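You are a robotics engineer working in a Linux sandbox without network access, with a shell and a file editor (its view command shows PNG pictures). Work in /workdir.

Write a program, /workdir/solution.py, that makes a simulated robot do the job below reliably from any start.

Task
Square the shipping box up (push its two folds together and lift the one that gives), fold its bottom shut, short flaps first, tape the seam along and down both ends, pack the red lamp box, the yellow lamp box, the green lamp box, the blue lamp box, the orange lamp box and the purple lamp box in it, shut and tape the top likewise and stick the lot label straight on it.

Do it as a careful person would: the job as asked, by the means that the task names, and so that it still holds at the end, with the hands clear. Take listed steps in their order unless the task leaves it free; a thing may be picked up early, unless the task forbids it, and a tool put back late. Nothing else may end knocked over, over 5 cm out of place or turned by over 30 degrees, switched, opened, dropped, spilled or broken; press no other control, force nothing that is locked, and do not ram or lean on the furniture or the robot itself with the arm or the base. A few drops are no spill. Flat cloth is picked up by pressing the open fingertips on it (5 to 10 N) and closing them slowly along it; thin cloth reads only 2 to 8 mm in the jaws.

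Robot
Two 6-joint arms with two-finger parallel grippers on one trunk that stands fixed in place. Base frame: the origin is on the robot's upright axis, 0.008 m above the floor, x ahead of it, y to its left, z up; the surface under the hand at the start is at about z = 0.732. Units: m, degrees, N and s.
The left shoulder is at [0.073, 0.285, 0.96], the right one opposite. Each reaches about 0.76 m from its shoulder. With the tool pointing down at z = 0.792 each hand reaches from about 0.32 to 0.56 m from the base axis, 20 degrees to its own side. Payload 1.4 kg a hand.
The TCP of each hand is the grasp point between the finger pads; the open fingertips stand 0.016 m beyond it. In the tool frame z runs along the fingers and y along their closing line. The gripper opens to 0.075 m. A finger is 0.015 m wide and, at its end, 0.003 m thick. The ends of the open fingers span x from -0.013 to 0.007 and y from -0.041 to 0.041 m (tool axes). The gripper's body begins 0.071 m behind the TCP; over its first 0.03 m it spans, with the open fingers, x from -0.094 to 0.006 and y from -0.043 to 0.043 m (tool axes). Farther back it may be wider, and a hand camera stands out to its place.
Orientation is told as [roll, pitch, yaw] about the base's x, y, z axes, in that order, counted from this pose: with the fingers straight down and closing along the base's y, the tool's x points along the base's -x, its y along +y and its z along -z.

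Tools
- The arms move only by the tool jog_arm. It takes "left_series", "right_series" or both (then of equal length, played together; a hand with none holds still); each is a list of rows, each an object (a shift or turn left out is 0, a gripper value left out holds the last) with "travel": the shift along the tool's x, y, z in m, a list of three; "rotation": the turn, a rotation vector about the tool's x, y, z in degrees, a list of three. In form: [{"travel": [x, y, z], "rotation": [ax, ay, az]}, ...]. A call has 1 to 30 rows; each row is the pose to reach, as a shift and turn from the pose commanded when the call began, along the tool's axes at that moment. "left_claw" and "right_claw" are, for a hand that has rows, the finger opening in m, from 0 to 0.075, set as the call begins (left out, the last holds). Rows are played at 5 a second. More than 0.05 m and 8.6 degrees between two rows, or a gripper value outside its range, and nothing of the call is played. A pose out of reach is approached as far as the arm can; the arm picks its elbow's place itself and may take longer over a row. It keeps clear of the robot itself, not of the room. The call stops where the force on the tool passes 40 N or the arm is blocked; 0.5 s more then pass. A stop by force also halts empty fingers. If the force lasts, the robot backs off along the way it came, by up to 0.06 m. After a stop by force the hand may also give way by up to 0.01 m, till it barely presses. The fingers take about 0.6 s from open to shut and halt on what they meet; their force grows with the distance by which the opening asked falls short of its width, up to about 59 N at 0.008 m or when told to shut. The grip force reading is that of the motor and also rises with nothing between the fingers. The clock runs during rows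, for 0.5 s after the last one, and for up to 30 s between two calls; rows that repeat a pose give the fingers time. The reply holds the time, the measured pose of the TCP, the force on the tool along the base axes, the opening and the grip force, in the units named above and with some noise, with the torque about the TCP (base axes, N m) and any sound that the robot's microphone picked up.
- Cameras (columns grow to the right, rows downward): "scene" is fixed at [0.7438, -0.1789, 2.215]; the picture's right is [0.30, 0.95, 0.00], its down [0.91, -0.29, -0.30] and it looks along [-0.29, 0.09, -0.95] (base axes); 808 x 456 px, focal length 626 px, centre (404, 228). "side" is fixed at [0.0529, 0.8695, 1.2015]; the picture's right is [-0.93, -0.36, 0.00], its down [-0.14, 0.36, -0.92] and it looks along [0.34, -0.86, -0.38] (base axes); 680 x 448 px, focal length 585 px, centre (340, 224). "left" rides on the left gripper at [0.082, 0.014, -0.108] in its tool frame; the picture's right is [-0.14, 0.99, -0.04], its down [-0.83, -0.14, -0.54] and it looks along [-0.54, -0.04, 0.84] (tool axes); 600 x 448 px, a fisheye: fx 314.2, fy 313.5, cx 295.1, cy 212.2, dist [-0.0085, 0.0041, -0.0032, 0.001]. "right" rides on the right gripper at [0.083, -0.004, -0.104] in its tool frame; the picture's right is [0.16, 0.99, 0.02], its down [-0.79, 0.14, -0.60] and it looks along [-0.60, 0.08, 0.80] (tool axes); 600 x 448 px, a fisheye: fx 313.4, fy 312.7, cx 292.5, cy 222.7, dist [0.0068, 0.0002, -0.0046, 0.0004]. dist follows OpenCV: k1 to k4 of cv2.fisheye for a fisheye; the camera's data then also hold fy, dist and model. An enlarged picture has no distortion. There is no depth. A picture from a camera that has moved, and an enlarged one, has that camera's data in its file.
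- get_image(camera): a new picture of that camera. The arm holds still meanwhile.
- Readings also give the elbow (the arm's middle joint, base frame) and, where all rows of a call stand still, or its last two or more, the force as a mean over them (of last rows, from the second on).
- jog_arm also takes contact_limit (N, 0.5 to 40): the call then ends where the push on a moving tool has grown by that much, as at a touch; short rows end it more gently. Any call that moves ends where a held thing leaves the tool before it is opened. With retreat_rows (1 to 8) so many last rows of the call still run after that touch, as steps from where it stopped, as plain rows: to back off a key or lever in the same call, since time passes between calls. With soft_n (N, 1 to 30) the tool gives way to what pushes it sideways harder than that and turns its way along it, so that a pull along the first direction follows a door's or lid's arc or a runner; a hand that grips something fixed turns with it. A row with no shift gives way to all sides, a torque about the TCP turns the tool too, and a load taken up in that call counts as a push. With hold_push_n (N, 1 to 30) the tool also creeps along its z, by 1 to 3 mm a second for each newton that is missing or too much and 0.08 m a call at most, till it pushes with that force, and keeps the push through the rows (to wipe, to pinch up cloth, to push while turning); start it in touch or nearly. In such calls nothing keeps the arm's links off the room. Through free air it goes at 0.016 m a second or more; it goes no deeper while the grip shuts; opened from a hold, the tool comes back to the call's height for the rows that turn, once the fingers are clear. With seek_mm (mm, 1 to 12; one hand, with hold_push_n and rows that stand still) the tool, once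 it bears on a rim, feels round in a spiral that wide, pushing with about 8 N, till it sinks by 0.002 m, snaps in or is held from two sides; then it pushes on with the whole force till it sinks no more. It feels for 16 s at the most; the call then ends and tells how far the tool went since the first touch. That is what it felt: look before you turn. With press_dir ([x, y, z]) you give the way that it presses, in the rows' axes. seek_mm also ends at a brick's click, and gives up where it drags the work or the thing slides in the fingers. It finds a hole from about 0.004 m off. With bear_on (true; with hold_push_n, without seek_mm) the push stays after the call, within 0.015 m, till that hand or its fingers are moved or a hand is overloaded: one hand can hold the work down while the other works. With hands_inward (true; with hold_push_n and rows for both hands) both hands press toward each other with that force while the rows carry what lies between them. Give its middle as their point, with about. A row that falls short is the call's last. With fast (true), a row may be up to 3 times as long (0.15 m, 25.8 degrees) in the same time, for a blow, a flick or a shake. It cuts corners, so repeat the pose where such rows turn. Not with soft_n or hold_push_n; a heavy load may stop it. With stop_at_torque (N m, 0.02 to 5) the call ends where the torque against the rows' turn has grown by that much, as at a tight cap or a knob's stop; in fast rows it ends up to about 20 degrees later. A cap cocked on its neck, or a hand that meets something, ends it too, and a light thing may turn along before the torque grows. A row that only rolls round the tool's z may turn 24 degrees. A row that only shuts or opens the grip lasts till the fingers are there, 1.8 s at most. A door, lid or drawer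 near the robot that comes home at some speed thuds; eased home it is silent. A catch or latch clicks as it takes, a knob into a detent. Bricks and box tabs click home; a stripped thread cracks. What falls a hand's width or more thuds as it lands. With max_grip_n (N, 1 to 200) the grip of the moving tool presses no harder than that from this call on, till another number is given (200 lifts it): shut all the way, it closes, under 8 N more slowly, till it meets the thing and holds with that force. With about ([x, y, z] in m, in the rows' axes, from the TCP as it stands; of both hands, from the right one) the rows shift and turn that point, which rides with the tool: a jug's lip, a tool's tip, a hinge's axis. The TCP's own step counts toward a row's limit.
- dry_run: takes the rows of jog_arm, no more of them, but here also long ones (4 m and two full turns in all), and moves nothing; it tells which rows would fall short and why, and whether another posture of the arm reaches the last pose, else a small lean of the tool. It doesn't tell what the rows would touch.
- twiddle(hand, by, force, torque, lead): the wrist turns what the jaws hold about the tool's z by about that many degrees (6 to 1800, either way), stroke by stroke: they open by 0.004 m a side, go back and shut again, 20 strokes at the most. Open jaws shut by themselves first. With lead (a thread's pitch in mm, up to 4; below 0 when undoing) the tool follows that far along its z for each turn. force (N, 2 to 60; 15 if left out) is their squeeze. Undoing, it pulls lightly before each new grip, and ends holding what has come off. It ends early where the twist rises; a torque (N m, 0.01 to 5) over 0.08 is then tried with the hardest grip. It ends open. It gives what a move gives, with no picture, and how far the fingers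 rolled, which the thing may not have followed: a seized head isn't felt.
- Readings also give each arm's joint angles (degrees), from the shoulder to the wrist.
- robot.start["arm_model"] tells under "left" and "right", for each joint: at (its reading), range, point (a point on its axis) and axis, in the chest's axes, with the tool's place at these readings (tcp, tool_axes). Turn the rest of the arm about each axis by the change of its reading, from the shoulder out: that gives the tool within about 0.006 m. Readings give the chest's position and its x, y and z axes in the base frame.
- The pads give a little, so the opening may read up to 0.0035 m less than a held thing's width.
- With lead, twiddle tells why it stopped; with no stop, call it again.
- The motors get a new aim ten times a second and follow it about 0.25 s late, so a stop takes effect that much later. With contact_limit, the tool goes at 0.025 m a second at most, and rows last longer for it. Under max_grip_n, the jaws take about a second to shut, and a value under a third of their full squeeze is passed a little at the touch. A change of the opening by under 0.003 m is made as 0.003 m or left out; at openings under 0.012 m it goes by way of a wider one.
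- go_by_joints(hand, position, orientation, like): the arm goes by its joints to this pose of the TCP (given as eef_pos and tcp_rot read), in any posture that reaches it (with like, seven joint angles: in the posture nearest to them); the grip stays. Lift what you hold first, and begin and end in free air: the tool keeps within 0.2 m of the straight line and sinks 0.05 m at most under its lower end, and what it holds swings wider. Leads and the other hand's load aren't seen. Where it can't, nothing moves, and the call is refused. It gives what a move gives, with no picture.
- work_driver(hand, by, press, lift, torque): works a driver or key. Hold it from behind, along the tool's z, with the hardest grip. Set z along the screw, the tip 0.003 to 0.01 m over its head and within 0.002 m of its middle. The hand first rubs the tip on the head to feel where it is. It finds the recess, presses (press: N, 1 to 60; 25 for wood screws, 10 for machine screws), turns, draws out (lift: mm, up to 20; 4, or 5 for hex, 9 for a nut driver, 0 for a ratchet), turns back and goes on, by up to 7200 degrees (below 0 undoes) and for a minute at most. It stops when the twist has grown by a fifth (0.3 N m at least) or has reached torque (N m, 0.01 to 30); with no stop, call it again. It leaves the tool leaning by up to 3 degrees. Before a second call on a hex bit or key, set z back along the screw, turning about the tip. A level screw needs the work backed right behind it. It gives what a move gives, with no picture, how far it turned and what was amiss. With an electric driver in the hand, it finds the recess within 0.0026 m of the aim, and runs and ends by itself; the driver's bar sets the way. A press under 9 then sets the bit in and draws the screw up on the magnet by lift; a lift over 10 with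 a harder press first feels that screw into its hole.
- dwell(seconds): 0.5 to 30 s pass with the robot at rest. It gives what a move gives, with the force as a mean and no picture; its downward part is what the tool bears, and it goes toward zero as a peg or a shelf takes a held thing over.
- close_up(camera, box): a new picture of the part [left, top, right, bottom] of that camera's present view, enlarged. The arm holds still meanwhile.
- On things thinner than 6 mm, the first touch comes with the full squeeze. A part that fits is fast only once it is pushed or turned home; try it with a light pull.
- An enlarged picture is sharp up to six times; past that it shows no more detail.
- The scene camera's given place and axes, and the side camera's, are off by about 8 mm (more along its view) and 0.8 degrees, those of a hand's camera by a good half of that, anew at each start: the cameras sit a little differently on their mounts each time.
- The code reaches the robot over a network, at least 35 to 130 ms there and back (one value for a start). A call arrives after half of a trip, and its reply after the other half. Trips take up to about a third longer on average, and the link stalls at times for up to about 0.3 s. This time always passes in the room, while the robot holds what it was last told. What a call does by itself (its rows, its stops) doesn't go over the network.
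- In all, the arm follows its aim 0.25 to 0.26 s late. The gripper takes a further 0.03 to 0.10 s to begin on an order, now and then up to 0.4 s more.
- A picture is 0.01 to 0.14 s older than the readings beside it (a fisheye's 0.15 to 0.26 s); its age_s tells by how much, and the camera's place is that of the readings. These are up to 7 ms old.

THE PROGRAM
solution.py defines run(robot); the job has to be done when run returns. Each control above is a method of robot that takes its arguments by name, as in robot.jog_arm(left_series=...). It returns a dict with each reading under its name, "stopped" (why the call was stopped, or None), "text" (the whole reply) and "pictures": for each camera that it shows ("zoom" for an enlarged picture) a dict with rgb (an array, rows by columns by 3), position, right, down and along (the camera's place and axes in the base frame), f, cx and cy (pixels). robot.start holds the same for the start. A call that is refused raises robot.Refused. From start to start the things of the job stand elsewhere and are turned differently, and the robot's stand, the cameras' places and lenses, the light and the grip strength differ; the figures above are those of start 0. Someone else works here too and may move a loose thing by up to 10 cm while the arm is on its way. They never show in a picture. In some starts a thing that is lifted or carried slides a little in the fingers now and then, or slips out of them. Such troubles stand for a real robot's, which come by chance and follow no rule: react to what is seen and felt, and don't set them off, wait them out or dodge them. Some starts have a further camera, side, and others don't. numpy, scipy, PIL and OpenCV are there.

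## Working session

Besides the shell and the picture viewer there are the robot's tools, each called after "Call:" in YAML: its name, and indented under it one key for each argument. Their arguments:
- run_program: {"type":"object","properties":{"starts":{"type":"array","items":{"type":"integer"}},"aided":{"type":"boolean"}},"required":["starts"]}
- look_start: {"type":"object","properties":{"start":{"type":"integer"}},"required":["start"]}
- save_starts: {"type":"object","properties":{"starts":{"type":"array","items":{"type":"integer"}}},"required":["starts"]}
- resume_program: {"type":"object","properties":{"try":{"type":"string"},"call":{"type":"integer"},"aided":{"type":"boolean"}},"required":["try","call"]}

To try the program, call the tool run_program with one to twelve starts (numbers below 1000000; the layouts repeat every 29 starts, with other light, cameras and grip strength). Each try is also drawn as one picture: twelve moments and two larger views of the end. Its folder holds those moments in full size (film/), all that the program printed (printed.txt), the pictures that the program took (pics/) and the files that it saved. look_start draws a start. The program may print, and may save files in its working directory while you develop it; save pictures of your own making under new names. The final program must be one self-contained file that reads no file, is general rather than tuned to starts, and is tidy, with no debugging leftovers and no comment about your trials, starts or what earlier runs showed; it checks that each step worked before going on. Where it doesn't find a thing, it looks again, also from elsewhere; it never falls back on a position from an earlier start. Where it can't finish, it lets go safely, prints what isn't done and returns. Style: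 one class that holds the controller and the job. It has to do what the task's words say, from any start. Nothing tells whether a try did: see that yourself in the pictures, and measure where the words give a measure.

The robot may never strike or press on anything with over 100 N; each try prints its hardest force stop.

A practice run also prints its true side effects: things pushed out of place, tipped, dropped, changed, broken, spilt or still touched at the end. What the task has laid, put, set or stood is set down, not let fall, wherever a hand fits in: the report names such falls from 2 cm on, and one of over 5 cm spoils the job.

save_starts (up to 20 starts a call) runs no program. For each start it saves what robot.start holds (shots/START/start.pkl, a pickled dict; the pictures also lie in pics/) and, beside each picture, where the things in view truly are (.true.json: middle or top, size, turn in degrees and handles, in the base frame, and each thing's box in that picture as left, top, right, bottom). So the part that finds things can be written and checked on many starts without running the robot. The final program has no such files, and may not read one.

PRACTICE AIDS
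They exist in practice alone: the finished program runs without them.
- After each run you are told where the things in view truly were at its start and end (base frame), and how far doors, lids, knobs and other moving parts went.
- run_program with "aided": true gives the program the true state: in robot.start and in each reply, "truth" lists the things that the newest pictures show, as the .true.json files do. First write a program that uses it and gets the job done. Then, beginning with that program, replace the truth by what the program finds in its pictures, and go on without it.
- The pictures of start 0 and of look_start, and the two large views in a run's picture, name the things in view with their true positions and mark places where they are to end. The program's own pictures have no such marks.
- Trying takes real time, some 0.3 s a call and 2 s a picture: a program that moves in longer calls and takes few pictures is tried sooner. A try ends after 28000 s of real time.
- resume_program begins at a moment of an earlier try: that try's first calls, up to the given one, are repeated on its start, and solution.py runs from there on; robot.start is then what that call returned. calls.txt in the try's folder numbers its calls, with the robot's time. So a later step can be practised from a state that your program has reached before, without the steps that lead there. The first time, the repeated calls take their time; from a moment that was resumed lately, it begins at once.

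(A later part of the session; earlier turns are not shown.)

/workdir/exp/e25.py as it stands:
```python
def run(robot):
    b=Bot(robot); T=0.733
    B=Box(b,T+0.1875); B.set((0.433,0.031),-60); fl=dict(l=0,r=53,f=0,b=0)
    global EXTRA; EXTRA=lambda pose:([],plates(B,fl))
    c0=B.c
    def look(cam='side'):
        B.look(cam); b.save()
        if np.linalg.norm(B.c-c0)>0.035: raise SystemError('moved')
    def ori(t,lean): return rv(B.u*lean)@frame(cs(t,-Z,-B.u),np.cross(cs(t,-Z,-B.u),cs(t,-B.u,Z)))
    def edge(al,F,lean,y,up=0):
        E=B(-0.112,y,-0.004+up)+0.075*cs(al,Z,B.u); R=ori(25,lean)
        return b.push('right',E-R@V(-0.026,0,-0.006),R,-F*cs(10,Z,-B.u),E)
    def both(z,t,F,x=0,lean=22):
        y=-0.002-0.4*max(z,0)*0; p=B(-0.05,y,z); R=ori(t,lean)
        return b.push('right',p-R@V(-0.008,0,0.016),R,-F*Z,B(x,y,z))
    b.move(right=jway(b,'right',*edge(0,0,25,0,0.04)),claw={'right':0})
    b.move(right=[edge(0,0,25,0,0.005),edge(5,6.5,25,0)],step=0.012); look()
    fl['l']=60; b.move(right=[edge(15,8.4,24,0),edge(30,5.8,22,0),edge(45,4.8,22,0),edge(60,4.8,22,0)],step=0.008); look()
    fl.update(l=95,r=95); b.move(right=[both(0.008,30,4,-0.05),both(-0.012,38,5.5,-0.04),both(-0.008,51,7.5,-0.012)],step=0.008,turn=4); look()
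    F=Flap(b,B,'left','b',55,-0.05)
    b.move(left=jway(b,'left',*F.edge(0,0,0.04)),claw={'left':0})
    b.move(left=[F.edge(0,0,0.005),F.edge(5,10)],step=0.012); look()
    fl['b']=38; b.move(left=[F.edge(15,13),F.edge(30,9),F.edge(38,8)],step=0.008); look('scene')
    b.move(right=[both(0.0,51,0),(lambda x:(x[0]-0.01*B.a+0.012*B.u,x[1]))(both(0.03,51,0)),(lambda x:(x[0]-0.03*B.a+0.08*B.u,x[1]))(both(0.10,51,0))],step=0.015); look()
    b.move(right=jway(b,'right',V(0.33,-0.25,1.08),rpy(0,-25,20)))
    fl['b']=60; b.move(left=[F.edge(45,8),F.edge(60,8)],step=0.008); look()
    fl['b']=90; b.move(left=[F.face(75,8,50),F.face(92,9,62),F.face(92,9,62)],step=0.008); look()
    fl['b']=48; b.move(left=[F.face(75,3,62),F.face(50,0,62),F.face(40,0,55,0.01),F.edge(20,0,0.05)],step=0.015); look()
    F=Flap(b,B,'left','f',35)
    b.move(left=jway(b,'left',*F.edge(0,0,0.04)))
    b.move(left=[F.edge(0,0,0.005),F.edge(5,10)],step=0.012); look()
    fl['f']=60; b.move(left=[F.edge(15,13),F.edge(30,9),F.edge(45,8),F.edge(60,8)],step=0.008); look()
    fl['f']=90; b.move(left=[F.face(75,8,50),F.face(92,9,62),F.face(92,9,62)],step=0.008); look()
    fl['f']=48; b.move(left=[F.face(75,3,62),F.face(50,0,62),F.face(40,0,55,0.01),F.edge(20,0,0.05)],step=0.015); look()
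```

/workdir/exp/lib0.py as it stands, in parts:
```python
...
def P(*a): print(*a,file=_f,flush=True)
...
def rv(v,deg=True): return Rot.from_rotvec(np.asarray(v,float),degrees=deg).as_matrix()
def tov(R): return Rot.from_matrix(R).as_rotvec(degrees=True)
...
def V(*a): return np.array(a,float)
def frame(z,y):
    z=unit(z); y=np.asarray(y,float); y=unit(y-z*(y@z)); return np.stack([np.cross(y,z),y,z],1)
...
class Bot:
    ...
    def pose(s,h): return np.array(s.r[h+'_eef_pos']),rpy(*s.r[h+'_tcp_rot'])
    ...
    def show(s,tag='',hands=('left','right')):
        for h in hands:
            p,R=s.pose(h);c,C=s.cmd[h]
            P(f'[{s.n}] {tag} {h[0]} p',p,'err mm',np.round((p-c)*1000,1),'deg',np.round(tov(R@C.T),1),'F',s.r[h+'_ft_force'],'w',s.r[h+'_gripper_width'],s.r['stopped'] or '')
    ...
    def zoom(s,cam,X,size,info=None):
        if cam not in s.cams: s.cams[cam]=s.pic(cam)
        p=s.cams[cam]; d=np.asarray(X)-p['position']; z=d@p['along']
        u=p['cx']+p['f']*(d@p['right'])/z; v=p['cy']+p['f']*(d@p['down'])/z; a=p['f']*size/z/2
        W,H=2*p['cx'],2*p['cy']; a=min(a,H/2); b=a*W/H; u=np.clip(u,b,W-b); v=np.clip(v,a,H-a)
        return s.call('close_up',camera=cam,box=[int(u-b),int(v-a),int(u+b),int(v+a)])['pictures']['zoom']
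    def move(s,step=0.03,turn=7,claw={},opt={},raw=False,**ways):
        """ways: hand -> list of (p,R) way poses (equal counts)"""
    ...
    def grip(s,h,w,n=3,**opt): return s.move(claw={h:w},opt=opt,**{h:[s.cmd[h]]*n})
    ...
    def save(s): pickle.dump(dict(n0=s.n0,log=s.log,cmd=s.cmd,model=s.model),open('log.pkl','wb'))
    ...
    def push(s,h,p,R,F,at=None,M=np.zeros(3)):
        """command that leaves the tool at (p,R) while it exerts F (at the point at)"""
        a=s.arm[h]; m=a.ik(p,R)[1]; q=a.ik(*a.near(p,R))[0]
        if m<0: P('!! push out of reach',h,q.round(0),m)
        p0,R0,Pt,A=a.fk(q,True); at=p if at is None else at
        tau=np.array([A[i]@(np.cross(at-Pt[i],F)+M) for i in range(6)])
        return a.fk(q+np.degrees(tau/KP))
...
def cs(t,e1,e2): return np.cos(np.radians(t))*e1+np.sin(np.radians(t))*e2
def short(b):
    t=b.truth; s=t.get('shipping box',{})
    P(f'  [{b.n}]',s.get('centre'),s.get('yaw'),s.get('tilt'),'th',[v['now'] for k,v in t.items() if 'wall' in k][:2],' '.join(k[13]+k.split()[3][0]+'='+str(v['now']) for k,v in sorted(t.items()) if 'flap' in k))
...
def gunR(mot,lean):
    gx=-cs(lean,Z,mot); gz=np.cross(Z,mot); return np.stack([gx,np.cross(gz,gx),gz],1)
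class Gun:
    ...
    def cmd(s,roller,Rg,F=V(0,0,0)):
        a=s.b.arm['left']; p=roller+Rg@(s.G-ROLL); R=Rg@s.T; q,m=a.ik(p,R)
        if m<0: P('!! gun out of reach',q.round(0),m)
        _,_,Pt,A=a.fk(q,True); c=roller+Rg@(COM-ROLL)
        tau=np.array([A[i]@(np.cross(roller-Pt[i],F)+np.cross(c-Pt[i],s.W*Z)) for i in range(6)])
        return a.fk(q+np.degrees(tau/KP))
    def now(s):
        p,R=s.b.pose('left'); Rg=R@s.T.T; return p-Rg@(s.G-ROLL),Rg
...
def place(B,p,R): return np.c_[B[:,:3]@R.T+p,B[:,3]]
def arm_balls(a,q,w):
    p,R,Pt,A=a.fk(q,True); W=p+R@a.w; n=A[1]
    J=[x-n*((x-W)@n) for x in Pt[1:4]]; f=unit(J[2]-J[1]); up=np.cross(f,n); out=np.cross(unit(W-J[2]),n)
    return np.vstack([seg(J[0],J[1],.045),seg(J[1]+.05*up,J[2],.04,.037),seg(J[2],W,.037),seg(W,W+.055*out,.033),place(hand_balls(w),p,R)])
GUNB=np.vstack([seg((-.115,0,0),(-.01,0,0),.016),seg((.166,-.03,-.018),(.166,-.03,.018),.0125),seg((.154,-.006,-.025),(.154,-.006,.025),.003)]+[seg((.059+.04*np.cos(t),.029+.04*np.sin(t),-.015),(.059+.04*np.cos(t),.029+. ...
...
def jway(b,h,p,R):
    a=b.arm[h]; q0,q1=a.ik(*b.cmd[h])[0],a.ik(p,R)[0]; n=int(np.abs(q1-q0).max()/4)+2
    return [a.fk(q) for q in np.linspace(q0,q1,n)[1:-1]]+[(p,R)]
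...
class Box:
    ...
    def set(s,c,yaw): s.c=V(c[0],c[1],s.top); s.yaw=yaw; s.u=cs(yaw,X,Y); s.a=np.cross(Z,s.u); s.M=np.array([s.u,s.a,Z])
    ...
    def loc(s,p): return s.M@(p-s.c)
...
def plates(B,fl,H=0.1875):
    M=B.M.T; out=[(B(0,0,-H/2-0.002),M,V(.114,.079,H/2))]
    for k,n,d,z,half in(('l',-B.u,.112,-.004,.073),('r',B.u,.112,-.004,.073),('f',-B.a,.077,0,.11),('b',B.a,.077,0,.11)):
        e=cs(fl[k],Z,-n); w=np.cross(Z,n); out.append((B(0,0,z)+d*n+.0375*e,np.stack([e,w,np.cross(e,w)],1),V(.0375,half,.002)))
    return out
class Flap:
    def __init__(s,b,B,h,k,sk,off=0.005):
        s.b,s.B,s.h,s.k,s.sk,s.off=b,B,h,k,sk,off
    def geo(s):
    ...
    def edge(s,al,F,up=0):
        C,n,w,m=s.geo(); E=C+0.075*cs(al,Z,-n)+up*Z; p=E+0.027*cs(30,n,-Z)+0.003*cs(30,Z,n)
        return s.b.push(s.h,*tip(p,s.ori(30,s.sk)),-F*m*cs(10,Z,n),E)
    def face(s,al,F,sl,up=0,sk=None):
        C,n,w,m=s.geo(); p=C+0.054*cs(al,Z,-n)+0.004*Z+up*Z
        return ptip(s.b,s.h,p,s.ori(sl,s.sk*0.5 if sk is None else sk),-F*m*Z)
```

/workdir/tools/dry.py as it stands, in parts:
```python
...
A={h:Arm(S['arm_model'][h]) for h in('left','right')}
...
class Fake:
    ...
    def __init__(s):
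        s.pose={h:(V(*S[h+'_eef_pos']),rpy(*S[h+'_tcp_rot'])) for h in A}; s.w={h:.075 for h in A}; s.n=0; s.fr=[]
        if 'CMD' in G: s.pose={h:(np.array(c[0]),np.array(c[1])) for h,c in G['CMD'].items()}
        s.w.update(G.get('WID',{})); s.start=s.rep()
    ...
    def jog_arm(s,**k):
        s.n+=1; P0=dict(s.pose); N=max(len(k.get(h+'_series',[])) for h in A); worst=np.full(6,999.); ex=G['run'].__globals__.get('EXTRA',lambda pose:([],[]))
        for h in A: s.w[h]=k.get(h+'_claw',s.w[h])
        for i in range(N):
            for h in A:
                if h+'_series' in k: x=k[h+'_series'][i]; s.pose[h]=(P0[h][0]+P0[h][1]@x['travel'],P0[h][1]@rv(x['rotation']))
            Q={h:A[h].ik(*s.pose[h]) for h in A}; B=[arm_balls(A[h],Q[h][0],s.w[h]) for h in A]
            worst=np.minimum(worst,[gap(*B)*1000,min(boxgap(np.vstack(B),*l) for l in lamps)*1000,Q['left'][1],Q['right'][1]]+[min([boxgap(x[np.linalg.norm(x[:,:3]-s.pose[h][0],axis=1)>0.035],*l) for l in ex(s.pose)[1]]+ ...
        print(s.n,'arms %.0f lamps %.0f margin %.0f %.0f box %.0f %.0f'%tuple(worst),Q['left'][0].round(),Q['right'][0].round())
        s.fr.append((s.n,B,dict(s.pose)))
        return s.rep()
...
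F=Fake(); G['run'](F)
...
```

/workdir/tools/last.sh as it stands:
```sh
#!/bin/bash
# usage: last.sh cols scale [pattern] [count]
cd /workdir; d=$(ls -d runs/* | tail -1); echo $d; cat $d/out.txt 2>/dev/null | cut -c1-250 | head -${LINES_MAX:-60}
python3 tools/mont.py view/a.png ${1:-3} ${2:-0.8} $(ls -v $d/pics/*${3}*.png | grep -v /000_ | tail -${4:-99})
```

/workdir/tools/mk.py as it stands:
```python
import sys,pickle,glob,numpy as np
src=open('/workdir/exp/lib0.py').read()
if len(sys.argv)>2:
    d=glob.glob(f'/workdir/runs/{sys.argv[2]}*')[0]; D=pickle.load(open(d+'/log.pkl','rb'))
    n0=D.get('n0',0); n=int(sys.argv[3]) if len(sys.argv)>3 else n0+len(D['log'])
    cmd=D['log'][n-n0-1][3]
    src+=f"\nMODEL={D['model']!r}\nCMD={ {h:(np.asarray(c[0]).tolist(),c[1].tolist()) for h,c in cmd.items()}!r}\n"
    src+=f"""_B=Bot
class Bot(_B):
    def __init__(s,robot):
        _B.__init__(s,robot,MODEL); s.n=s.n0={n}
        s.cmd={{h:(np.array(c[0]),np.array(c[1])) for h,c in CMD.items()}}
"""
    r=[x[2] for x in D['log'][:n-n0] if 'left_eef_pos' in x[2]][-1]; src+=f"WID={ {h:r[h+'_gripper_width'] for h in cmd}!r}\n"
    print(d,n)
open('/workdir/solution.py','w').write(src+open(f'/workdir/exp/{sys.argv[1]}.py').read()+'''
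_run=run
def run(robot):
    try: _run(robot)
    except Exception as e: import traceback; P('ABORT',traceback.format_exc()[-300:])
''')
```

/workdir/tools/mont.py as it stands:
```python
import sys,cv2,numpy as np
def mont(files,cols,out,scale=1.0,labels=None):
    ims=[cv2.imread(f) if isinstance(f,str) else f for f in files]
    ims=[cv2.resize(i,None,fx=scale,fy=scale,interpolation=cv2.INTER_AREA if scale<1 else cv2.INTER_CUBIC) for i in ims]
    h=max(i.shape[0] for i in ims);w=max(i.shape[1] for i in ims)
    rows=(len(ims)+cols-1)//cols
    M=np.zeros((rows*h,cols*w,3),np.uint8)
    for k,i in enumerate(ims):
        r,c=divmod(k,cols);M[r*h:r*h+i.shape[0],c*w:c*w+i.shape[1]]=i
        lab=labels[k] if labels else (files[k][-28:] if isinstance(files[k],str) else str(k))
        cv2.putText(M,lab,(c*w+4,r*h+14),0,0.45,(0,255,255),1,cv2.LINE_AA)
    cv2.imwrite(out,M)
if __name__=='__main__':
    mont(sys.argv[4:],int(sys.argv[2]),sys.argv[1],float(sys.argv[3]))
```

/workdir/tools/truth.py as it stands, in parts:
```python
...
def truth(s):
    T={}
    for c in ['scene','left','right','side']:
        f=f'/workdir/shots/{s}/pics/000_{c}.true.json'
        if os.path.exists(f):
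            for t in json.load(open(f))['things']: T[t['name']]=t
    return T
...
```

```bash
cd /workdir; python3 - <<'E'
s=open('exp/lib0.py').read()
s=s.replace("def __init__(s,b,B,h,k,sk,off=0.005):\n","def __init__(s,b,B,h,k,sk,off=0.005,sl=20):\n        s.sl=sl\n")
s=s.replace("p=E+0.027*cs(30,n,-Z)+0.003*cs(30,Z,n)","p=E+0.027*cs(s.sl,n,-Z)+0.003*cs(s.sl,Z,n)").replace("s.ori(30,s.sk)","s.ori(s.sl,s.sk)")
open('exp/lib0.py','w').write(s)
s=open('exp/e25.py').read()
a=s.index("    b.move(right=jway(b,'right',*edge(0,0,25"); c=s.index("    F=Flap(b,B,'left','b'")
s=s[:a]+"    fl.update(l=95,r=95)\n"+s[c:]
s=s.replace("B.set((0.433,0.031),-60)","B.set((0.437,0.028),-59)")
s=s.replace("[F.edge(15,13),F.edge(30,9),F.edge(38,8)],step=0.008); look('scene')","[F.edge(15,15),F.edge(30,13)],step=0.008); look(); b.move(left=[F.edge(50,11)],step=0.008); look(); look('scene')")
s=s.replace("[F.edge(45,8),F.edge(60,8)],step=0.008); look()\n    fl['b']=90","[F.edge(68,9)],step=0.008); look()\n    fl['b']=90")
s=s.replace("[F.edge(15,13),F.edge(30,9),F.edge(45,8),F.edge(60,8)]","[F.edge(15,15),F.edge(30,12),F.edge(45,10),F.edge(68,9)]").replace("F.face(75,8,50)","F.face(80,8,42)")
open('exp/e26.py','w').write(s)
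E
python3 tools/mk.py e26 045 79; KP=1e6 python3 tools/dry.py 3 2>&1| head -20|cut -c1-90
```

```text
/workdir/runs/045_start3 79
1 arms 41 lamps 172 margin 13 23 box 40 -59 [ 25.  -4. 126.  -8.  86. -74.] [30. 43. 89. 3
2 arms 22 lamps 172 margin 42 23 box 4 -59 [ 26.  -1. 133. -18.  87. -74.] [30. 43. 89. 30
3 arms -1 lamps 172 margin 37 23 box 7 -59 [ 32.  -3. 138. -21.  92. -71.] [30. 43. 89. 30
4 arms -6 lamps 172 margin 33 23 box -10 -59 [ 35.  -3. 142. -25.  95. -70.] [30. 43. 89. 
5 arms -0 lamps 178 margin 33 14 box -10 -55 [ 35.  -3. 142. -25.  95. -70.] [17. 38. 64. 
6 arms 79 lamps 212 margin 33 14 box -10 35 [ 35.  -3. 142. -25.  95. -70.] [  9.  -9.  90
7 arms 283 lamps 213 margin 30 14 box -12 188 [ 37.  -0. 145. -31.  97. -69.] [  9.  -9.  
8 arms 209 lamps 213 margin 34 14 box -12 188 [ 34.  15. 101.  35.  90. -35.] [  9.  -9.  
9 arms 234 lamps 213 margin 45 14 box 6 188 [ 30.  -7. 128.  -7.  90. -72.] [  9.  -9.  90
10 arms 211 lamps 213 margin 23 14 box 26 188 [27. 32. 68. 65. 30.  3.] [  9.  -9.  90.  7
11 arms 216 lamps 213 margin 25 14 box 15 188 [27. 34. 75. 58. 30.  2.] [  9.  -9.  90.  7
12 arms 232 lamps 213 margin 18 14 box -7 240 [ 20.  48.  60.  70.  29. -11.] [  9.  -9.  
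13 arms 222 lamps 213 margin 2 14 box -3 241 [ 33.  45.  52.  73.  70. -19.] [  9.  -9.  9
14 arms 193 lamps 213 margin 2 14 box 3 239 [25. 38. 57. 75. 29. -2.] [  9.  -9.  90.  74.
```

```bash
cd /workdir; sed -i "s/'b',55,-0.05)/'b',55,-0.068)/" exp/e26.py; python3 tools/mk.py e26 045 79
```

```text
/workdir/runs/045_start3 79
```

Call:
resume_program:
  try: "045_start3"
  call: 79
  aided: true

```text
start 3: the program ran to its end; ended at 154 s after 26 calls; force stops 0; side effects: small carton front bottom is still touched; picture: runs/046_start3/film.png
truly, at the start (base frame, m): shipping box middle [0.472, 0.069, 0.735], turned -88.0 degrees; red lamp box middle [0.316, -0.224, 0.777], turned 42.0 degrees; shipping box inside top [0.423, 0.068, 0.811], turned -88.0 degrees; yellow lamp box middle [0.383, -0.257, 0.777], turned -160.0 degrees; green lamp box middle [0.384, -0.418, 0.777], turned -133.0 degrees; blue lamp box middle [0.371, -0.509, 0.777], turned 38.0 degrees; orange lamp box middle [0.493, -0.281, 0.777], turned 177.0 degrees; purple lamp box middle [0.378, -0.332, 0.777], turned -2.0 degrees; lot label middle [0.499, 0.501, 0.808], turned -67.0 degrees; shipping box front bottom flap middle [0.379, 0.066, 0.735], turned to 0.0 degrees (shut 90.0, open 0.0); shipping box back bottom flap middle [0.383, -0.083, 0.744], turned to 0.0 degrees (shut 90.0, open 0.0); shipping box left bottom flap middle [0.382, 0.102, 0.741], turned to 0.0 degrees (shut 90.0, open 0.0); shipping box back wall middle [0.477, -0.081, 0.744], turned to 178.0 degrees (shut 90.0, open 0.0); shipping box left wall middle [0.471, 0.104, 0.741], turned to 2.0 degrees (shut 90.0, open 0.0); shipping box back top flap middle [0.57, -0.078, 0.744],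 turned to 0.0 degrees (shut 90.0, open 0.0); shipping box left top flap middle [0.561, 0.107, 0.741], turned to 0.0 degrees (shut 90.0, open 0.0)
truly, at the end (base frame, m): shipping box middle [0.454, -0.026, 0.864], turned -54.0 degrees; red lamp box middle [0.316, -0.224, 0.777], turned 42.0 degrees; shipping box inside top [0.516, 0.019, 0.914], turned -54.0 degrees; yellow lamp box middle [0.383, -0.257, 0.777], turned -160.0 degrees; green lamp box middle [0.384, -0.418, 0.777], turned -133.0 degrees; blue lamp box middle [0.371, -0.509, 0.777], turned 38.0 degrees; orange lamp box middle [0.493, -0.281, 0.777], turned 177.0 degrees; purple lamp box middle [0.378, -0.332, 0.777], turned -2.0 degrees; lot label middle [0.499, 0.501, 0.808], turned -67.0 degrees; shipping box front bottom flap middle [0.472, -0.013, 0.951], turned to 34.9 degrees (shut 90.0, open 0.0); shipping box left bottom flap middle [0.474, 0.079, 0.919], turned to 86.2 degrees (shut 90.0, open 0.0); shipping box right bottom flap middle [0.559, -0.041, 0.919], turned to 86.2 degrees (shut 90.0, open 0.0); shipping box back bottom flap middle [0.558, 0.048, 0.948], turned to 42.8 degrees (shut 90.0, open 0.0); shipping box left wall middle [0.451, 0.11, 0.864], turned to 89.9 degrees (shut 90.0, open 0.0); shipping box front top flap middle [0.453, -0.027, 0.771], turned to -1.8 degrees (shut 90.0, open 0.0); shipping box right wall middle [0.582, -0.072, 0.864], turned to 89.9 degrees (shut 90.0, open 0.0)
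truly, parts that move: shipping box front bottom flap turns from 90 (shut) to 0 (open) degrees: 0 at the start, -3.7 to 41.2 on the way, 34.9 at the end; shipping box back bottom flap turns from 90 (shut) to 0 (open) degrees: 0 at the start, -3.7 to 90.3 on the way, 42.8 at the end; shipping box left bottom flap turns from 90 (shut) to 0 (open) degrees: 0 at the start, -0.6 to 101.6 on the way, 86.2 at the end; shipping box back wall turns from 90 (shut) to 0 (open) degrees: 178 at the start, 88.1 to 178 on the way, 90.3 at the end; shipping box left wall turns from 90 (shut) to 0 (open) degrees: 2 at the start, 2 to 91.9 on the way, 89.9 at the end; shipping box back top flap turns from 90 (shut) to 0 (open) degrees: 0 at the start, 0 to 0 on the way, 0 at the end; shipping box left top flap turns from 90 (shut) to 0 (open) degrees: 0 at the start, 0 to 0.2 on the way, 0.2 at the end; shipping box right bottom flap turns from 90 (shut) to 0 (open) degrees: 53.1 at the start, 53 to 119.2 on the way, 86.2 at the end
```

```bash
cd /workdir; tools/last.sh 4 0.5 zoom 12
```

```text
runs/046_start3
  [83] [0.371, -0.012, 0.864] -59.0 90 th [88.6, 91.4] bb=-2.7 fb=0.0 lb=100.7 lt=0.2 rb=119.0
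    box [0.437  0.028  0.9205] -59.0  tips [-0.0752  0.0948  0.0535] [-0.078  -0.0037 -0.0053] F [-4.5 -0.3  7.5] [-0.3 -2.3  5.9]
  [85] [0.371, -0.012, 0.864] -59.0 90 th [88.6, 91.4] bb=19.3 fb=0.0 lb=100.8 lt=0.2 rb=119.0
    box [0.437  0.028  0.9205] -59.0  tips [-0.075   0.0681  0.0485] [-0.0779 -0.0038 -0.0055] F [-1.3  1.3 11.8] [-3.1 -0.8  6.6]
  [87] [0.373, -0.011, 0.864] -59.0 90 th [88.6, 91.4] bb=50.2 fb=-0.2 lb=101.6 lt=0.2 rb=119.2
    box [0.438  0.028  0.9205] -59.0  tips [-0.0761  0.0412  0.0264] [-0.0782 -0.0043 -0.0061] F [-1.3 -1.3  9.6] [-1.3 -0.5  5.1]
  [89] [0.373, -0.011, 0.864] -59.0 90 th [88.6, 91.4] bb=50.5 fb=-0.3 lb=101.6 lt=0.2 rb=119.2
    box [0.438  0.028  0.9205] -59.0  tips [-0.0761  0.0412  0.0264] [-0.0782 -0.0043 -0.0061] F [-1.3 -1.3  9.6] [-1.3 -0.5  5.1]
  [91] [0.377, -0.015, 0.864] -56.0 90 th [87.4, 92.6] bb=54.0 fb=-3.4 lb=85.5 rb=88.8
    box [0.44   0.028  0.9205] -56.0  tips [-0.0722  0.0368  0.0222] [ 0.0216 -0.0381  0.1057] F [-1.  -0.1  8.1] [-2.3 -2.8 -1. ]
  [94] [0.377, -0.024, 0.864] -54.0 90 th [87.5, 92.5] bb=53.7 fb=-3.7 lb=85.5 lt=0.2 rb=88.8
    box [0.439  0.021  0.9205] -54.0  tips [-0.0706  0.0384  0.0248] [ 0.1571 -0.2398  0.145 ] F [-3.8  1.6 11.7] [0.6 1.2 1.2]
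  [96] [0.396, -0.043, 0.864] -48.0 90 th [91.9, 88.1] bb=90.3 fb=0.8 lb=90.0 lt=0.2 rb=90.0
    box [0.452  0.008  0.9205] -48.0  tips [-0.0911  0.0307 -0.0055] [ 0.1129 -0.2558  0.145 ] F [-1.2  0.5  4. ] [0.  1.2 1.3]
  [98] [0.397, -0.053, 0.864] -47.0 90 th [89.0, 91.0] bb=44.5 fb=0.8 lb=85.5 rb=87.3
    box [0.452  0.     0.9205] -47.0  tips [-0.0725  0.0854  0.1129] [ 0.1024 -0.2523  0.145 ] F [ 3.8 -0.1  1.3] [1.9 1.  0.3]
  [101] [0.398, -0.051, 0.864] -47.0 90 th [89.0, 89.0] bb=44.1 fb=2.9 lb=85.5 rb=87.3
    box [0.454  0.001  0.9205] -47.0  tips [-0.0001 -0.0932  0.0566] [ 0.1018 -0.2544  0.145 ] F [3.  0.2 9.4] [-0.1  1.2  0.5]
  [103] [0.406, -0.044, 0.864] -47.0 90 th [89.7, 90.3] bb=45.7 fb=41.2 lb=86.3 rb=86.7
    box [0.462  0.009  0.9205] -47.0  tips [ 0.0008 -0.0488  0.0415] [ 0.1021 -0.2658  0.145 ] F [-4.6 -5.2 14. ] [-0.5  0.8  0.5]
!! push out of reach left [26. 62. 24. 85. 52. -7.] -8.513924210958756
  [105] [0.454, -0.026, 0.864] -54.0 90 th [89.9, 89.9] bb=42.8 fb=34.9 ft=-1.8 lb=86.2 rb=86.2
    box [0.516  0.019  0.9205] -54.0  tips [-0.0199 -0.0771 -0.007 ] [ 0.1102 -0.3009  0.145 ] F [ 0.8 -0.7  7. ] [-1.1  1.3  0.9]
ABORT 0.008); look()
                                                                                           ~~~~^^
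  File "solution.py", line 266, in look
    if np.linalg.norm(B.c-c0)>0.035: raise SystemError('moved')
                                     ^^^^^^^^^^^^^^^^^^^^^^^^^^
SystemError: moved
```

```bash
cd /workdir
cat exp/e9.py | head -30
cat > exp/e27.py <<'E'
def run(robot):
    b=Bot(robot); T=0.733
    B=Box(b,T+0.1875); B.set((0.452,0.008),-48); fl=dict(l=90,r=90,f=0,b=90)
    global EXTRA; EXTRA=lambda pose:([],plates(B,fl))
    c0=B.c
    def look(cam='side'):
        B.look(cam); b.save()
        if np.linalg.norm(B.c-c0)>0.035: raise SystemError('moved')
    def bar(lean,z,F,x=0.01):
        p=B(x,0.022,z); R=frame(cs(lean,-Z,B.a),-B.u)
        return b.push('right',p-R@V(0.005,0,0.016),R,-F*Z,p)
    b.move(right=jway(b,'right',*bar(30,0.1,0)),claw={'right':0.02})
    b.move(right=[bar(22,0.04,0),bar(20,0.004,0),bar(20,0.002,11)],step=0.012); look()
    F=Flap(b,B,'left','b',55,-0.085)
    b.move(left=[F.face(90,0,62),F.face(80,0,55,0.02),F.edge(20,0,0.05)],step=0.015); look()
    F=Flap(b,B,'left','f',50,-0.07,25)
    b.move(left=jway(b,'left',*F.edge(0,0,0.04)))
    b.move(left=[F.edge(0,0,0.005),F.edge(5,10),F.edge(15,15),F.edge(30,13)],step=0.01); look()
    fl['f']=60; b.move(left=[F.edge(45,11),F.edge(65,10)],step=0.008); look()
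    fl['f']=90; b.move(left=[F.face(80,9,42,sk=40),F.face(92,9,55,sk=30),F.face(92,9,55,sk=30)],step=0.008); look()
    b.move(right=[bar(x,0.002,11) for x in(35,50,65,78)],step=0.012,turn=5); look()
    b.move(left=[F.face(90,0,55,sk=30),F.face(80,0,55,0.02,sk=30),F.face(80,0,55,0.1,sk=45)],right=[bar(78,0.002,17)]*3,step=0.015); look(); look('scene')
E
python3 tools/mk.py e27 046 96; KP=1e6 python3 tools/dry.py 3 2>&1| head -20|cut -c1-120;head -5 /tmp/dry/out.txt
```

```text
def run(robot):
    b=Bot(robot); g=Gun(b,45,V(-0.03,0,-0.004))
    global EXTRA; EXTRA=lambda pose:([place(GUNB,pose['left'][0]-pose['left'][1]@g.T.T@g.G,pose['left'][1]@g.T.T)],[])
    gx=cs(6,X,Y); H=V(0.313,0.218,0.759)+0.034*gx-0.006*Z; R=rv(Z*3)@g.T
    b.move(left=(H+0.15*Z,R),claw={'left':0.05}); b.move(left=(H,R),step=0.015); b.grip('left',0)
    m=cs(120,X,Y); A=V(0.52,0.0,0.740+0.0125)
    def rep(t,want,Rg):
        p,R=g.now(); P(b.n,t,'roller',p,'err',np.round((p-want)*1000,1),np.round(tov(R@Rg.T),1),'F',b.r['left_ft_force'],b.r['left_ft_torque'],b.r['left_gripper_width'],[l for l in b.r['text'].split('\n') if 'sound' in l.lower()])
    def go(t,p,lean,F=V(0,0,0),step=0.01,pic=True):
        b.move(left=g.cmd(p,gunR(m,lean),F),step=step,turn=4); rep(t,p,gunR(m,lean))
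        if pic: b.zoom('side',p+0.02*Z,0.2)
    b.move(left=(V(0.33,0.25,1.05),b.cmd['left'][1]),right=tip(V(0.50,-0.15,0.86),rpy(0,0,20)),claw={'right':0})
    p=V(0.50,-0.15,0.742); b.move(right=b.push('right',*tip(p,rpy(0,0,20)),-10*Z,p),step=0.015)
    b.move(left=jway(b,'left',*g.cmd(A+0.1*Z,gunR(m,30))))
    go('above',A+0.03*Z,30); b.tr('gun')
    go('touch',A,30,-2*Z)
    go('press',A,30,-6*Z)
    for s in [0.02,0.05,0.1,0.15]: go('roll',A+s*m,30,-6*Z)
    b.tr('gun','tape'); b.zoom('scene',A+0.07*m,0.25)
    B=A+0.15*m
    go('lift',B+0.02*Z,30)
    go('lift',B+0.05*Z,30)
    go('tilt',B+0.05*Z,10)
    b.save()
/workdir/runs/046_start3 96
1 arms 24 lamps 206 margin 49 2 box 6 80 [ 35.  15. 106.  39.  91. -29.] [37. 48. 24. 77. 87. -5.]
2 arms 20 lamps 196 margin 49 2 box 6 9 [ 35.  15. 106.  39.  91. -29.] [37. 56. 32. 73. 88. -5.]
3 arms 4 lamps 197 margin 45 7 box 15 9 [ 36. -11. 130.  -5. 106. -65.] [37. 56. 32. 73. 88. -5.]
4 arms 25 lamps 197 margin 44 7 box 34 9 [ 28.  -0. 115.  16.  46.  37.] [37. 56. 32. 73. 88. -5.]
5 arms 32 lamps 197 margin 39 7 box 8 9 [ 22.   6. 119.  10.  41.  31.] [37. 56. 32. 73. 88. -5.]
6 arms 28 lamps 197 margin 36 7 box 4 20 [ 17.  13. 119.   8.  38.  26.] [37. 56. 32. 73. 88. -5.]
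7 arms -9 lamps 197 margin 40 7 box 33 38 [27. 20. 95. 42. 63. -3.] [37. 56. 32. 73. 88. -5.]
8 arms -10 lamps 111 margin 46 29 box 35 9 [27. 20. 95. 42. 63. -3.] [ 35.  20. 131. -49.  83.  -1.]
9 arms 31 lamps 111 margin 39 39 box 37 9 [26.  5. 94. 42. 63.  7.] [ 35.  20. 131. -49.  83.  -1.]
!! push out of reach right [37. 48. 24. 77. 87. -5.] -0.6457900314104092
!! push out of reach right [37. 55. 24. 78. 88. -5.] -2.4578581852713333
```

```bash
cd /workdir; sed -i "s/F,x=0.01)/F,x=0.025)/; s/'f',50,-0.07,25/'f',55,-0.072,25/; s/sk=40/sk=52/g; s/sk=30/sk=48/g; s/bar(30,0.1,0)/bar(35,0.1,0)/; s/bar(22,0.04,0)/bar(26,0.04,0)/" exp/e27.py; python3 tools/mk.py e27 046 96; KP=1e6 python3 tools/dry.py 3 2>&1| head -20|cut -c1-50;head -5 /tmp/dry/out.txt
```

```text
/workdir/runs/046_start3 96
1 arms 39 lamps 212 margin 49 15 box 6 73 [ 35.  1
2 arms 35 lamps 194 margin 49 4 box 6 9 [ 35.  15.
3 arms 17 lamps 195 margin 45 5 box 15 9 [ 36. -11
4 arms 42 lamps 195 margin 45 5 box 32 9 [ 29.  -5
5 arms 59 lamps 195 margin 42 5 box 8 9 [ 22.   3.
6 arms 55 lamps 195 margin 39 5 box 6 20 [ 18.   9
7 arms 42 lamps 195 margin 42 5 box 26 38 [ 25.   
8 arms 41 lamps 106 margin 55 27 box 26 9 [ 25.   
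9 arms 56 lamps 106 margin 46 40 box 28 9 [26.  4.
```

Call:
resume_program:
  try: "046_start3"
  call: 96
  aided: true

```text
start 3: the program ran to its end; ended at 166 s after 19 calls; force stops 0; side effects: small carton back bottom is still touched; small carton front bottom is still touched; picture: runs/047_start3/film.png
truly, at the start (base frame, m): shipping box middle [0.472, 0.069, 0.735], turned -88.0 degrees; red lamp box middle [0.316, -0.224, 0.777], turned 42.0 degrees; shipping box inside top [0.423, 0.068, 0.811], turned -88.0 degrees; yellow lamp box middle [0.383, -0.257, 0.777], turned -160.0 degrees; green lamp box middle [0.384, -0.418, 0.777], turned -133.0 degrees; blue lamp box middle [0.371, -0.509, 0.777], turned 38.0 degrees; orange lamp box middle [0.493, -0.281, 0.777], turned 177.0 degrees; purple lamp box middle [0.378, -0.332, 0.777], turned -2.0 degrees; lot label middle [0.499, 0.501, 0.808], turned -67.0 degrees; shipping box front bottom flap middle [0.379, 0.066, 0.735], turned to 0.0 degrees (shut 90.0, open 0.0); shipping box back bottom flap middle [0.383, -0.083, 0.744], turned to 0.0 degrees (shut 90.0, open 0.0); shipping box left bottom flap middle [0.382, 0.102, 0.741], turned to 0.0 degrees (shut 90.0, open 0.0); shipping box back wall middle [0.477, -0.081, 0.744], turned to 178.0 degrees (shut 90.0, open 0.0); shipping box left wall middle [0.471, 0.104, 0.741], turned to 2.0 degrees (shut 90.0, open 0.0); shipping box back top flap middle [0.57, -0.078, 0.744], turned to 0.0 degrees (shut 90.0, open 0.0); shipping box left top flap middle [0.561, 0.107, 0.741], turned to 0.0 degrees (shut 90.0, open 0.0)
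truly, at the end (base frame, m): shipping box middle [0.398, -0.041, 0.864], turned -48.0 degrees; red lamp box middle [0.316, -0.224, 0.777], turned 42.0 degrees; shipping box inside top [0.454, 0.01, 0.914], turned -48.0 degrees; yellow lamp box middle [0.383, -0.257, 0.777], turned -160.0 degrees; green lamp box middle [0.384, -0.418, 0.777], turned -133.0 degrees; blue lamp box middle [0.371, -0.509, 0.777], turned 38.0 degrees; orange lamp box middle [0.493, -0.281, 0.777], turned 177.0 degrees; purple lamp box middle [0.378, -0.332, 0.777], turned -2.0 degrees; lot label middle [0.499, 0.501, 0.808], turned -67.0 degrees; shipping box back bottom flap middle [0.48, 0.04, 0.92], turned to 90.3 degrees (shut 90.0, open 0.0); shipping box right bottom flap middle [0.501, -0.043, 0.916], turned to 90.0 degrees (shut 90.0, open 0.0); shipping box front bottom flap middle [0.426, -0.016, 0.922], turned to 86.3 degrees (shut 90.0, open 0.0); shipping box back wall middle [0.508, 0.066, 0.864], turned to 88.1 degrees (shut 90.0, open 0.0); shipping box right wall middle [0.528, -0.071, 0.864], turned to 91.9 degrees (shut 90.0, open 0.0); shipping box left bottom flap middle [0.404, 0.067, 0.916], turned to 90.0 degrees (shut 90.0, open 0.0); shipping box left wall middle [0.378, 0.095, 0.864], turned to 91.9 degrees (shut 90.0, open 0.0)
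truly, parts that move: shipping box front bottom flap turns from 90 (shut) to 0 (open) degrees: 0 at the start, -3.7 to 90.3 on the way, 86.3 at the end; shipping box back bottom flap turns from 90 (shut) to 0 (open) degrees: 0 at the start, -3.7 to 90.3 on the way, 90.3 at the end; shipping box left bottom flap turns from 90 (shut) to 0 (open) degrees: 0 at the start, 0 to 101.6 on the way, 90 at the end; shipping box back wall turns from 90 (shut) to 0 (open) degrees: 178 at the start, 88.1 to 178 on the way, 88.1 at the end; shipping box left wall turns from 90 (shut) to 0 (open) degrees: 2 at the start, 2 to 91.9 on the way, 91.9 at the end; shipping box back top flap turns from 90 (shut) to 0 (open) degrees: 0 at the start, 0 to 0 on the way, 0 at the end; shipping box left top flap turns from 90 (shut) to 0 (open) degrees: 0 at the start, 0 to 0.2 on the way, 0.2 at the end; shipping box right bottom flap turns from 90 (shut) to 0 (open) degrees: 119 at the start, 88.8 to 119.2 on the way, 90 at the end
```

```bash
cd /workdir; tools/last.sh 4 0.5 zoom 8
```

```text
runs/047_start3
  [100] [0.396, -0.043, 0.864] -48.0 90 th [91.9, 88.1] bb=90.3 fb=0.8 lb=90.0 rb=90.0
    box [0.452  0.008  0.9205] -48.0  tips [-0.0908  0.0301 -0.0054] [0.0257 0.0266 0.0051] F [-0.9  1.2  4.1] [-0.8 -6.   9.1]
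  [102] [0.396, -0.043, 0.864] -48.0 90 th [88.1, 91.9] bb=90.3 fb=0.8 lb=90.0 rb=90.0
    box [0.452  0.008  0.9205] -48.0  tips [-0.0855  0.0782  0.1132] [0.0257 0.0267 0.0053] F [ 2.3 -0.7 -0.1] [ 0.5 -1.9 11.3]
  [105] [0.396, -0.043, 0.864] -48.0 90 th [88.1, 91.9] bb=90.3 fb=30.4 lb=90.0 rb=90.0
    box [0.453  0.009  0.9205] -48.0  tips [-0.0835 -0.0613  0.0377] [0.0252 0.0268 0.0056] F [-3.8 -1.2 11. ] [ 1.4  3.9 13.6]
  [107] [0.396, -0.043, 0.864] -48.0 90 th [91.9, 88.1] bb=90.3 fb=64.5 lb=90.0 rb=90.0
    box [0.453  0.009  0.9205] -48.0  tips [-0.0828 -0.0327  0.0061] [0.0258 0.0269 0.0052] F [-0.  -2.4  7.2] [-0.9  0.2 12.2]
  [109] [0.397, -0.042, 0.864] -48.0 90 th [91.9, 88.1] bb=90.3 fb=90.3 lb=90.0 rb=90.0
    box [0.453  0.009  0.9205] -48.0  tips [-0.0854 -0.0318 -0.0082] [0.0258 0.027  0.0053] F [-1.3 -1.   6.2] [-0.4  1.4 11.9]
  [111] [0.398, -0.041, 0.864] -48.0 90 th [91.9, 88.1] bb=90.3 fb=90.3 lb=90.0 rb=90.0
    box [0.454  0.01   0.9205] -48.0  tips [-0.0848 -0.0317 -0.0082] [0.0233 0.023  0.0116] F [-1.8  0.3  8.3] [-1.3 -0.3 12.2]
  [113] [0.398, -0.041, 0.864] -48.0 90 th [88.1, 91.9] bb=90.3 fb=86.3 lb=90.0 rb=90.0
    box [0.454  0.01   0.9205] -48.0  tips [-0.0741 -0.0229  0.1139] [0.0219 0.0212 0.0058] F [-1.4 -1.2 -1.3] [-0.  -1.1 16.7]
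  [115] [0.398, -0.041, 0.864] -48.0 90 th [88.1, 91.9] bb=90.3 fb=86.3 lb=90.0 rb=90.0
    box [0.454  0.01   0.9205] -48.0  tips [-0.0741 -0.0229  0.1139] [0.0219 0.0212 0.0058] F [-1.4 -1.2 -1.3] [-0.  -1.1 16.7]
```

```bash
cd /workdir
cat > exp/e28.py <<'E'
def run(robot):
    b=Bot(robot); g=Gun(b,45,V(-0.03,0,-0.004)); T=0.733
    B=Box(b,T+0.1875); B.set((0.454,0.010),-48); fl=dict(l=90,r=90,f=90,b=90)
    gx=cs(5,X,Y); H=V(0.3548,0.319,0.762)+0.034*gx-0.008*Z; R=rv(Z*3)@g.T
    b.move(left=jway(b,'left',H+0.2*Z,R)+[(H+0.08*Z,R)],claw={'left':0.05}); b.move(left=(H,R),step=0.015); b.grip('left',0); b.show('grip',['left'])
    global EXTRA; EXTRA=lambda pose:([place(GUNB,pose['left'][0]-pose['left'][1]@g.T.T@g.G,pose['left'][1]@g.T.T)],plates(B,fl))
    m=-B.u
    def go(t,p,lean,F=V(0,0,0),step=0.01,cams=('scene',)):
        b.move(left=g.cmd(p,gunR(m,lean),F),step=step,turn=4); r,Rg=g.now(); tx=b.r['text']
        P(b.n,t,'roller',B.loc(r),np.round(tov(Rg@gunR(m,lean).T),1),'F',(B.M@b.r['left_ft_force']).round(1),b.r['left_gripper_width'],[l for l in tx.split('\n') if 'sound' in l.lower()])
        for c in cams: b.zoom(c,p,0.2)
        if cams: short(b); P('   ',{k:v for k,v in b.truth.get('tape gun',{}).items() if k in('centre','yaw','tilt','handles')},[k for k in b.truth if 'tape' in k])
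        b.save()
    b.move(left=(H+0.25*Z,R))
    b.move(left=jway(b,'left',*g.cmd(B(-0.05,0.13,0.08),gunR(m,40))))
    b.move(left=g.cmd(B(0.15,0.11,0.05),gunR(m,35)))
    go('above',B(0.16,0,0.02),25,step=0.02,cams=('scene','side'))
    go('down',B(0.145,0,-0.05),20)
    go('touch',B(0.1265,0,-0.05),20,4*m)
    go('up',B(0.1265,0,-0.02),20,4*m)
    go('up',B(0.1265,0,0.002),22,4*m)
    go('over',B(0.112,0,0.0145),22,-4*Z)
    go('lift',B(0.125,0,0.06),25,cams=('scene','side'))
E
python3 - <<'E'
s=open('/workdir/tools/dry.py').read()
s=s.replace("B=[arm_balls(A[h],Q[h][0],s.w[h]) for h in A]\n","B=[arm_balls(A[h],Q[h][0],s.w[h]) for h in A]; B[0]=np.vstack([B[0]]+ex(s.pose)[0])\n")
open('/workdir/tools/dry.py','w').write(s)
E
python3 tools/mk.py e28 047 115; KP=1e6 python3 tools/dry.py 3 2>&1| head -20|cut -c1-90;head -5 /tmp/dry/out.txt | cut -c1-100
```

```text
/workdir/runs/047_start3 115
1 arms 138 lamps 32 margin 24 40 box 999 999 [ -4.   1. 151. -17.  89.  -1.] [ 33.  27. 13
2 arms 304 lamps 32 margin 20 40 box 999 999 [ -4.  25. 155. -45.  89.  -1.] [ 33.  27. 13
3 arms 309 lamps 32 margin 20 40 box 999 999 [ -4.  25. 155. -45.  89.  -1.] [ 33.  27. 13
4 arms 308 lamps 32 margin 20 40 box 138 -13 [ -4. -18. 123.  30.  89.  -1.] [ 33.  27. 13
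5 arms 204 lamps 32 margin 12 40 box 73 -13 [  31.   -8.   98.   41.  123. -106.] [ 33.  2
6 arms 161 lamps 32 margin 2 40 box 35 -13 [ 41.  49.  24.  66. 130. -98.] [ 33.  27. 135.
7 arms 63 lamps 32 margin 2 40 box -33 -13 [ 53.  53.  24.  82. 137. -84.] [ 33.  27. 135.
10 arms 23 lamps 32 margin 2 40 box -36 -13 [ 53.  58.  24.  81. 136. -84.] [ 33.  27. 135
12 arms 28 lamps 32 margin 2 40 box -40 -13 [ 53.  58.  24.  82. 137. -84.] [ 33.  27. 135
14 arms 35 lamps 32 margin 2 40 box -52 -13 [ 53.  55.  24.  85. 137. -84.] [ 33.  27. 135
16 arms 51 lamps 32 margin 2 40 box -50 -13 [ 53.  53.  24.  85. 137. -84.] [ 33.  27. 135
18 arms 51 lamps 32 margin 2 40 box -33 -13 [ 53.  50.  26.  86. 137. -84.] [ 33.  27. 135
20 arms 54 lamps 32 margin 2 40 box -19 -13 [ 53.  46.  26.  86. 137. -84.] [ 33.  27. 135
[118] grip l p [0.3887 0.322  0.754 ] err mm [-0. -0.  0.] deg [-0. -0.  0.] F [-0.1, -0.3, -0.4] w 
!! gun out of reach [ 41.  54.  14.  72. 130. -98.] -15.276660921698104
!! gun out of reach [ 53.  58.  14.  88. 137. -84.] -79.12570384019857
122 above roller [ 0.094   0.0057 -0.0222] [-0.1 -0.3 -0.3] F [ 0.2 -0.3 -0.4] 0 []
  [124] [0.472, 0.069, 0.735] -88.0 0 th [178.0, 2.0] bb=0.0 bt=0.0 fb=0.0 lb=0.0 lt=0.0
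```

```bash
cd /workdir; ls view | head -30; ls runs/01[5-7]*/pics | head -60 | tr '\n' ' '
```

```text
a.png
runs/015_start28/pics: 018_left.json 018_left.png  runs/016_start28/pics: 000_left.json 000_left.png 000_right.json 000_right.png 000_scene.json 000_scene.png 000_side.json 000_side.png 012_zoom.json 012_zoom.png 014_zoom.json 014_zoom.png 017_zoom.json 017_zoom.png 019_zoom.json 019_zoom.png 021_zoom.json 021_zoom.png 023_zoom.json 023_zoom.png 026_zoom.json 026_zoom.png 027_zoom.json 027_zoom.png 029_zoom.json 029_zoom.png 031_zoom.json 031_zoom.png 034_zoom.json 034_zoom.png  runs/017_start28/pics: 035_zoom.json 035_zoom.png 041_side.json 041_side.png 042_zoom.json 042_zoom.png 045_zoom.json 045_zoom.png 049_zoom.json 049_zoom.png 053_zoom.json 053_zoom.png 
```

```bash
cd /workdir; python3 tools/mont.py view/a.png 2 0.9 runs/016_start28/pics/{012,019}_zoom.png runs/017_start28/pics/{042,049}_zoom.png
```

```text
(no output)
```

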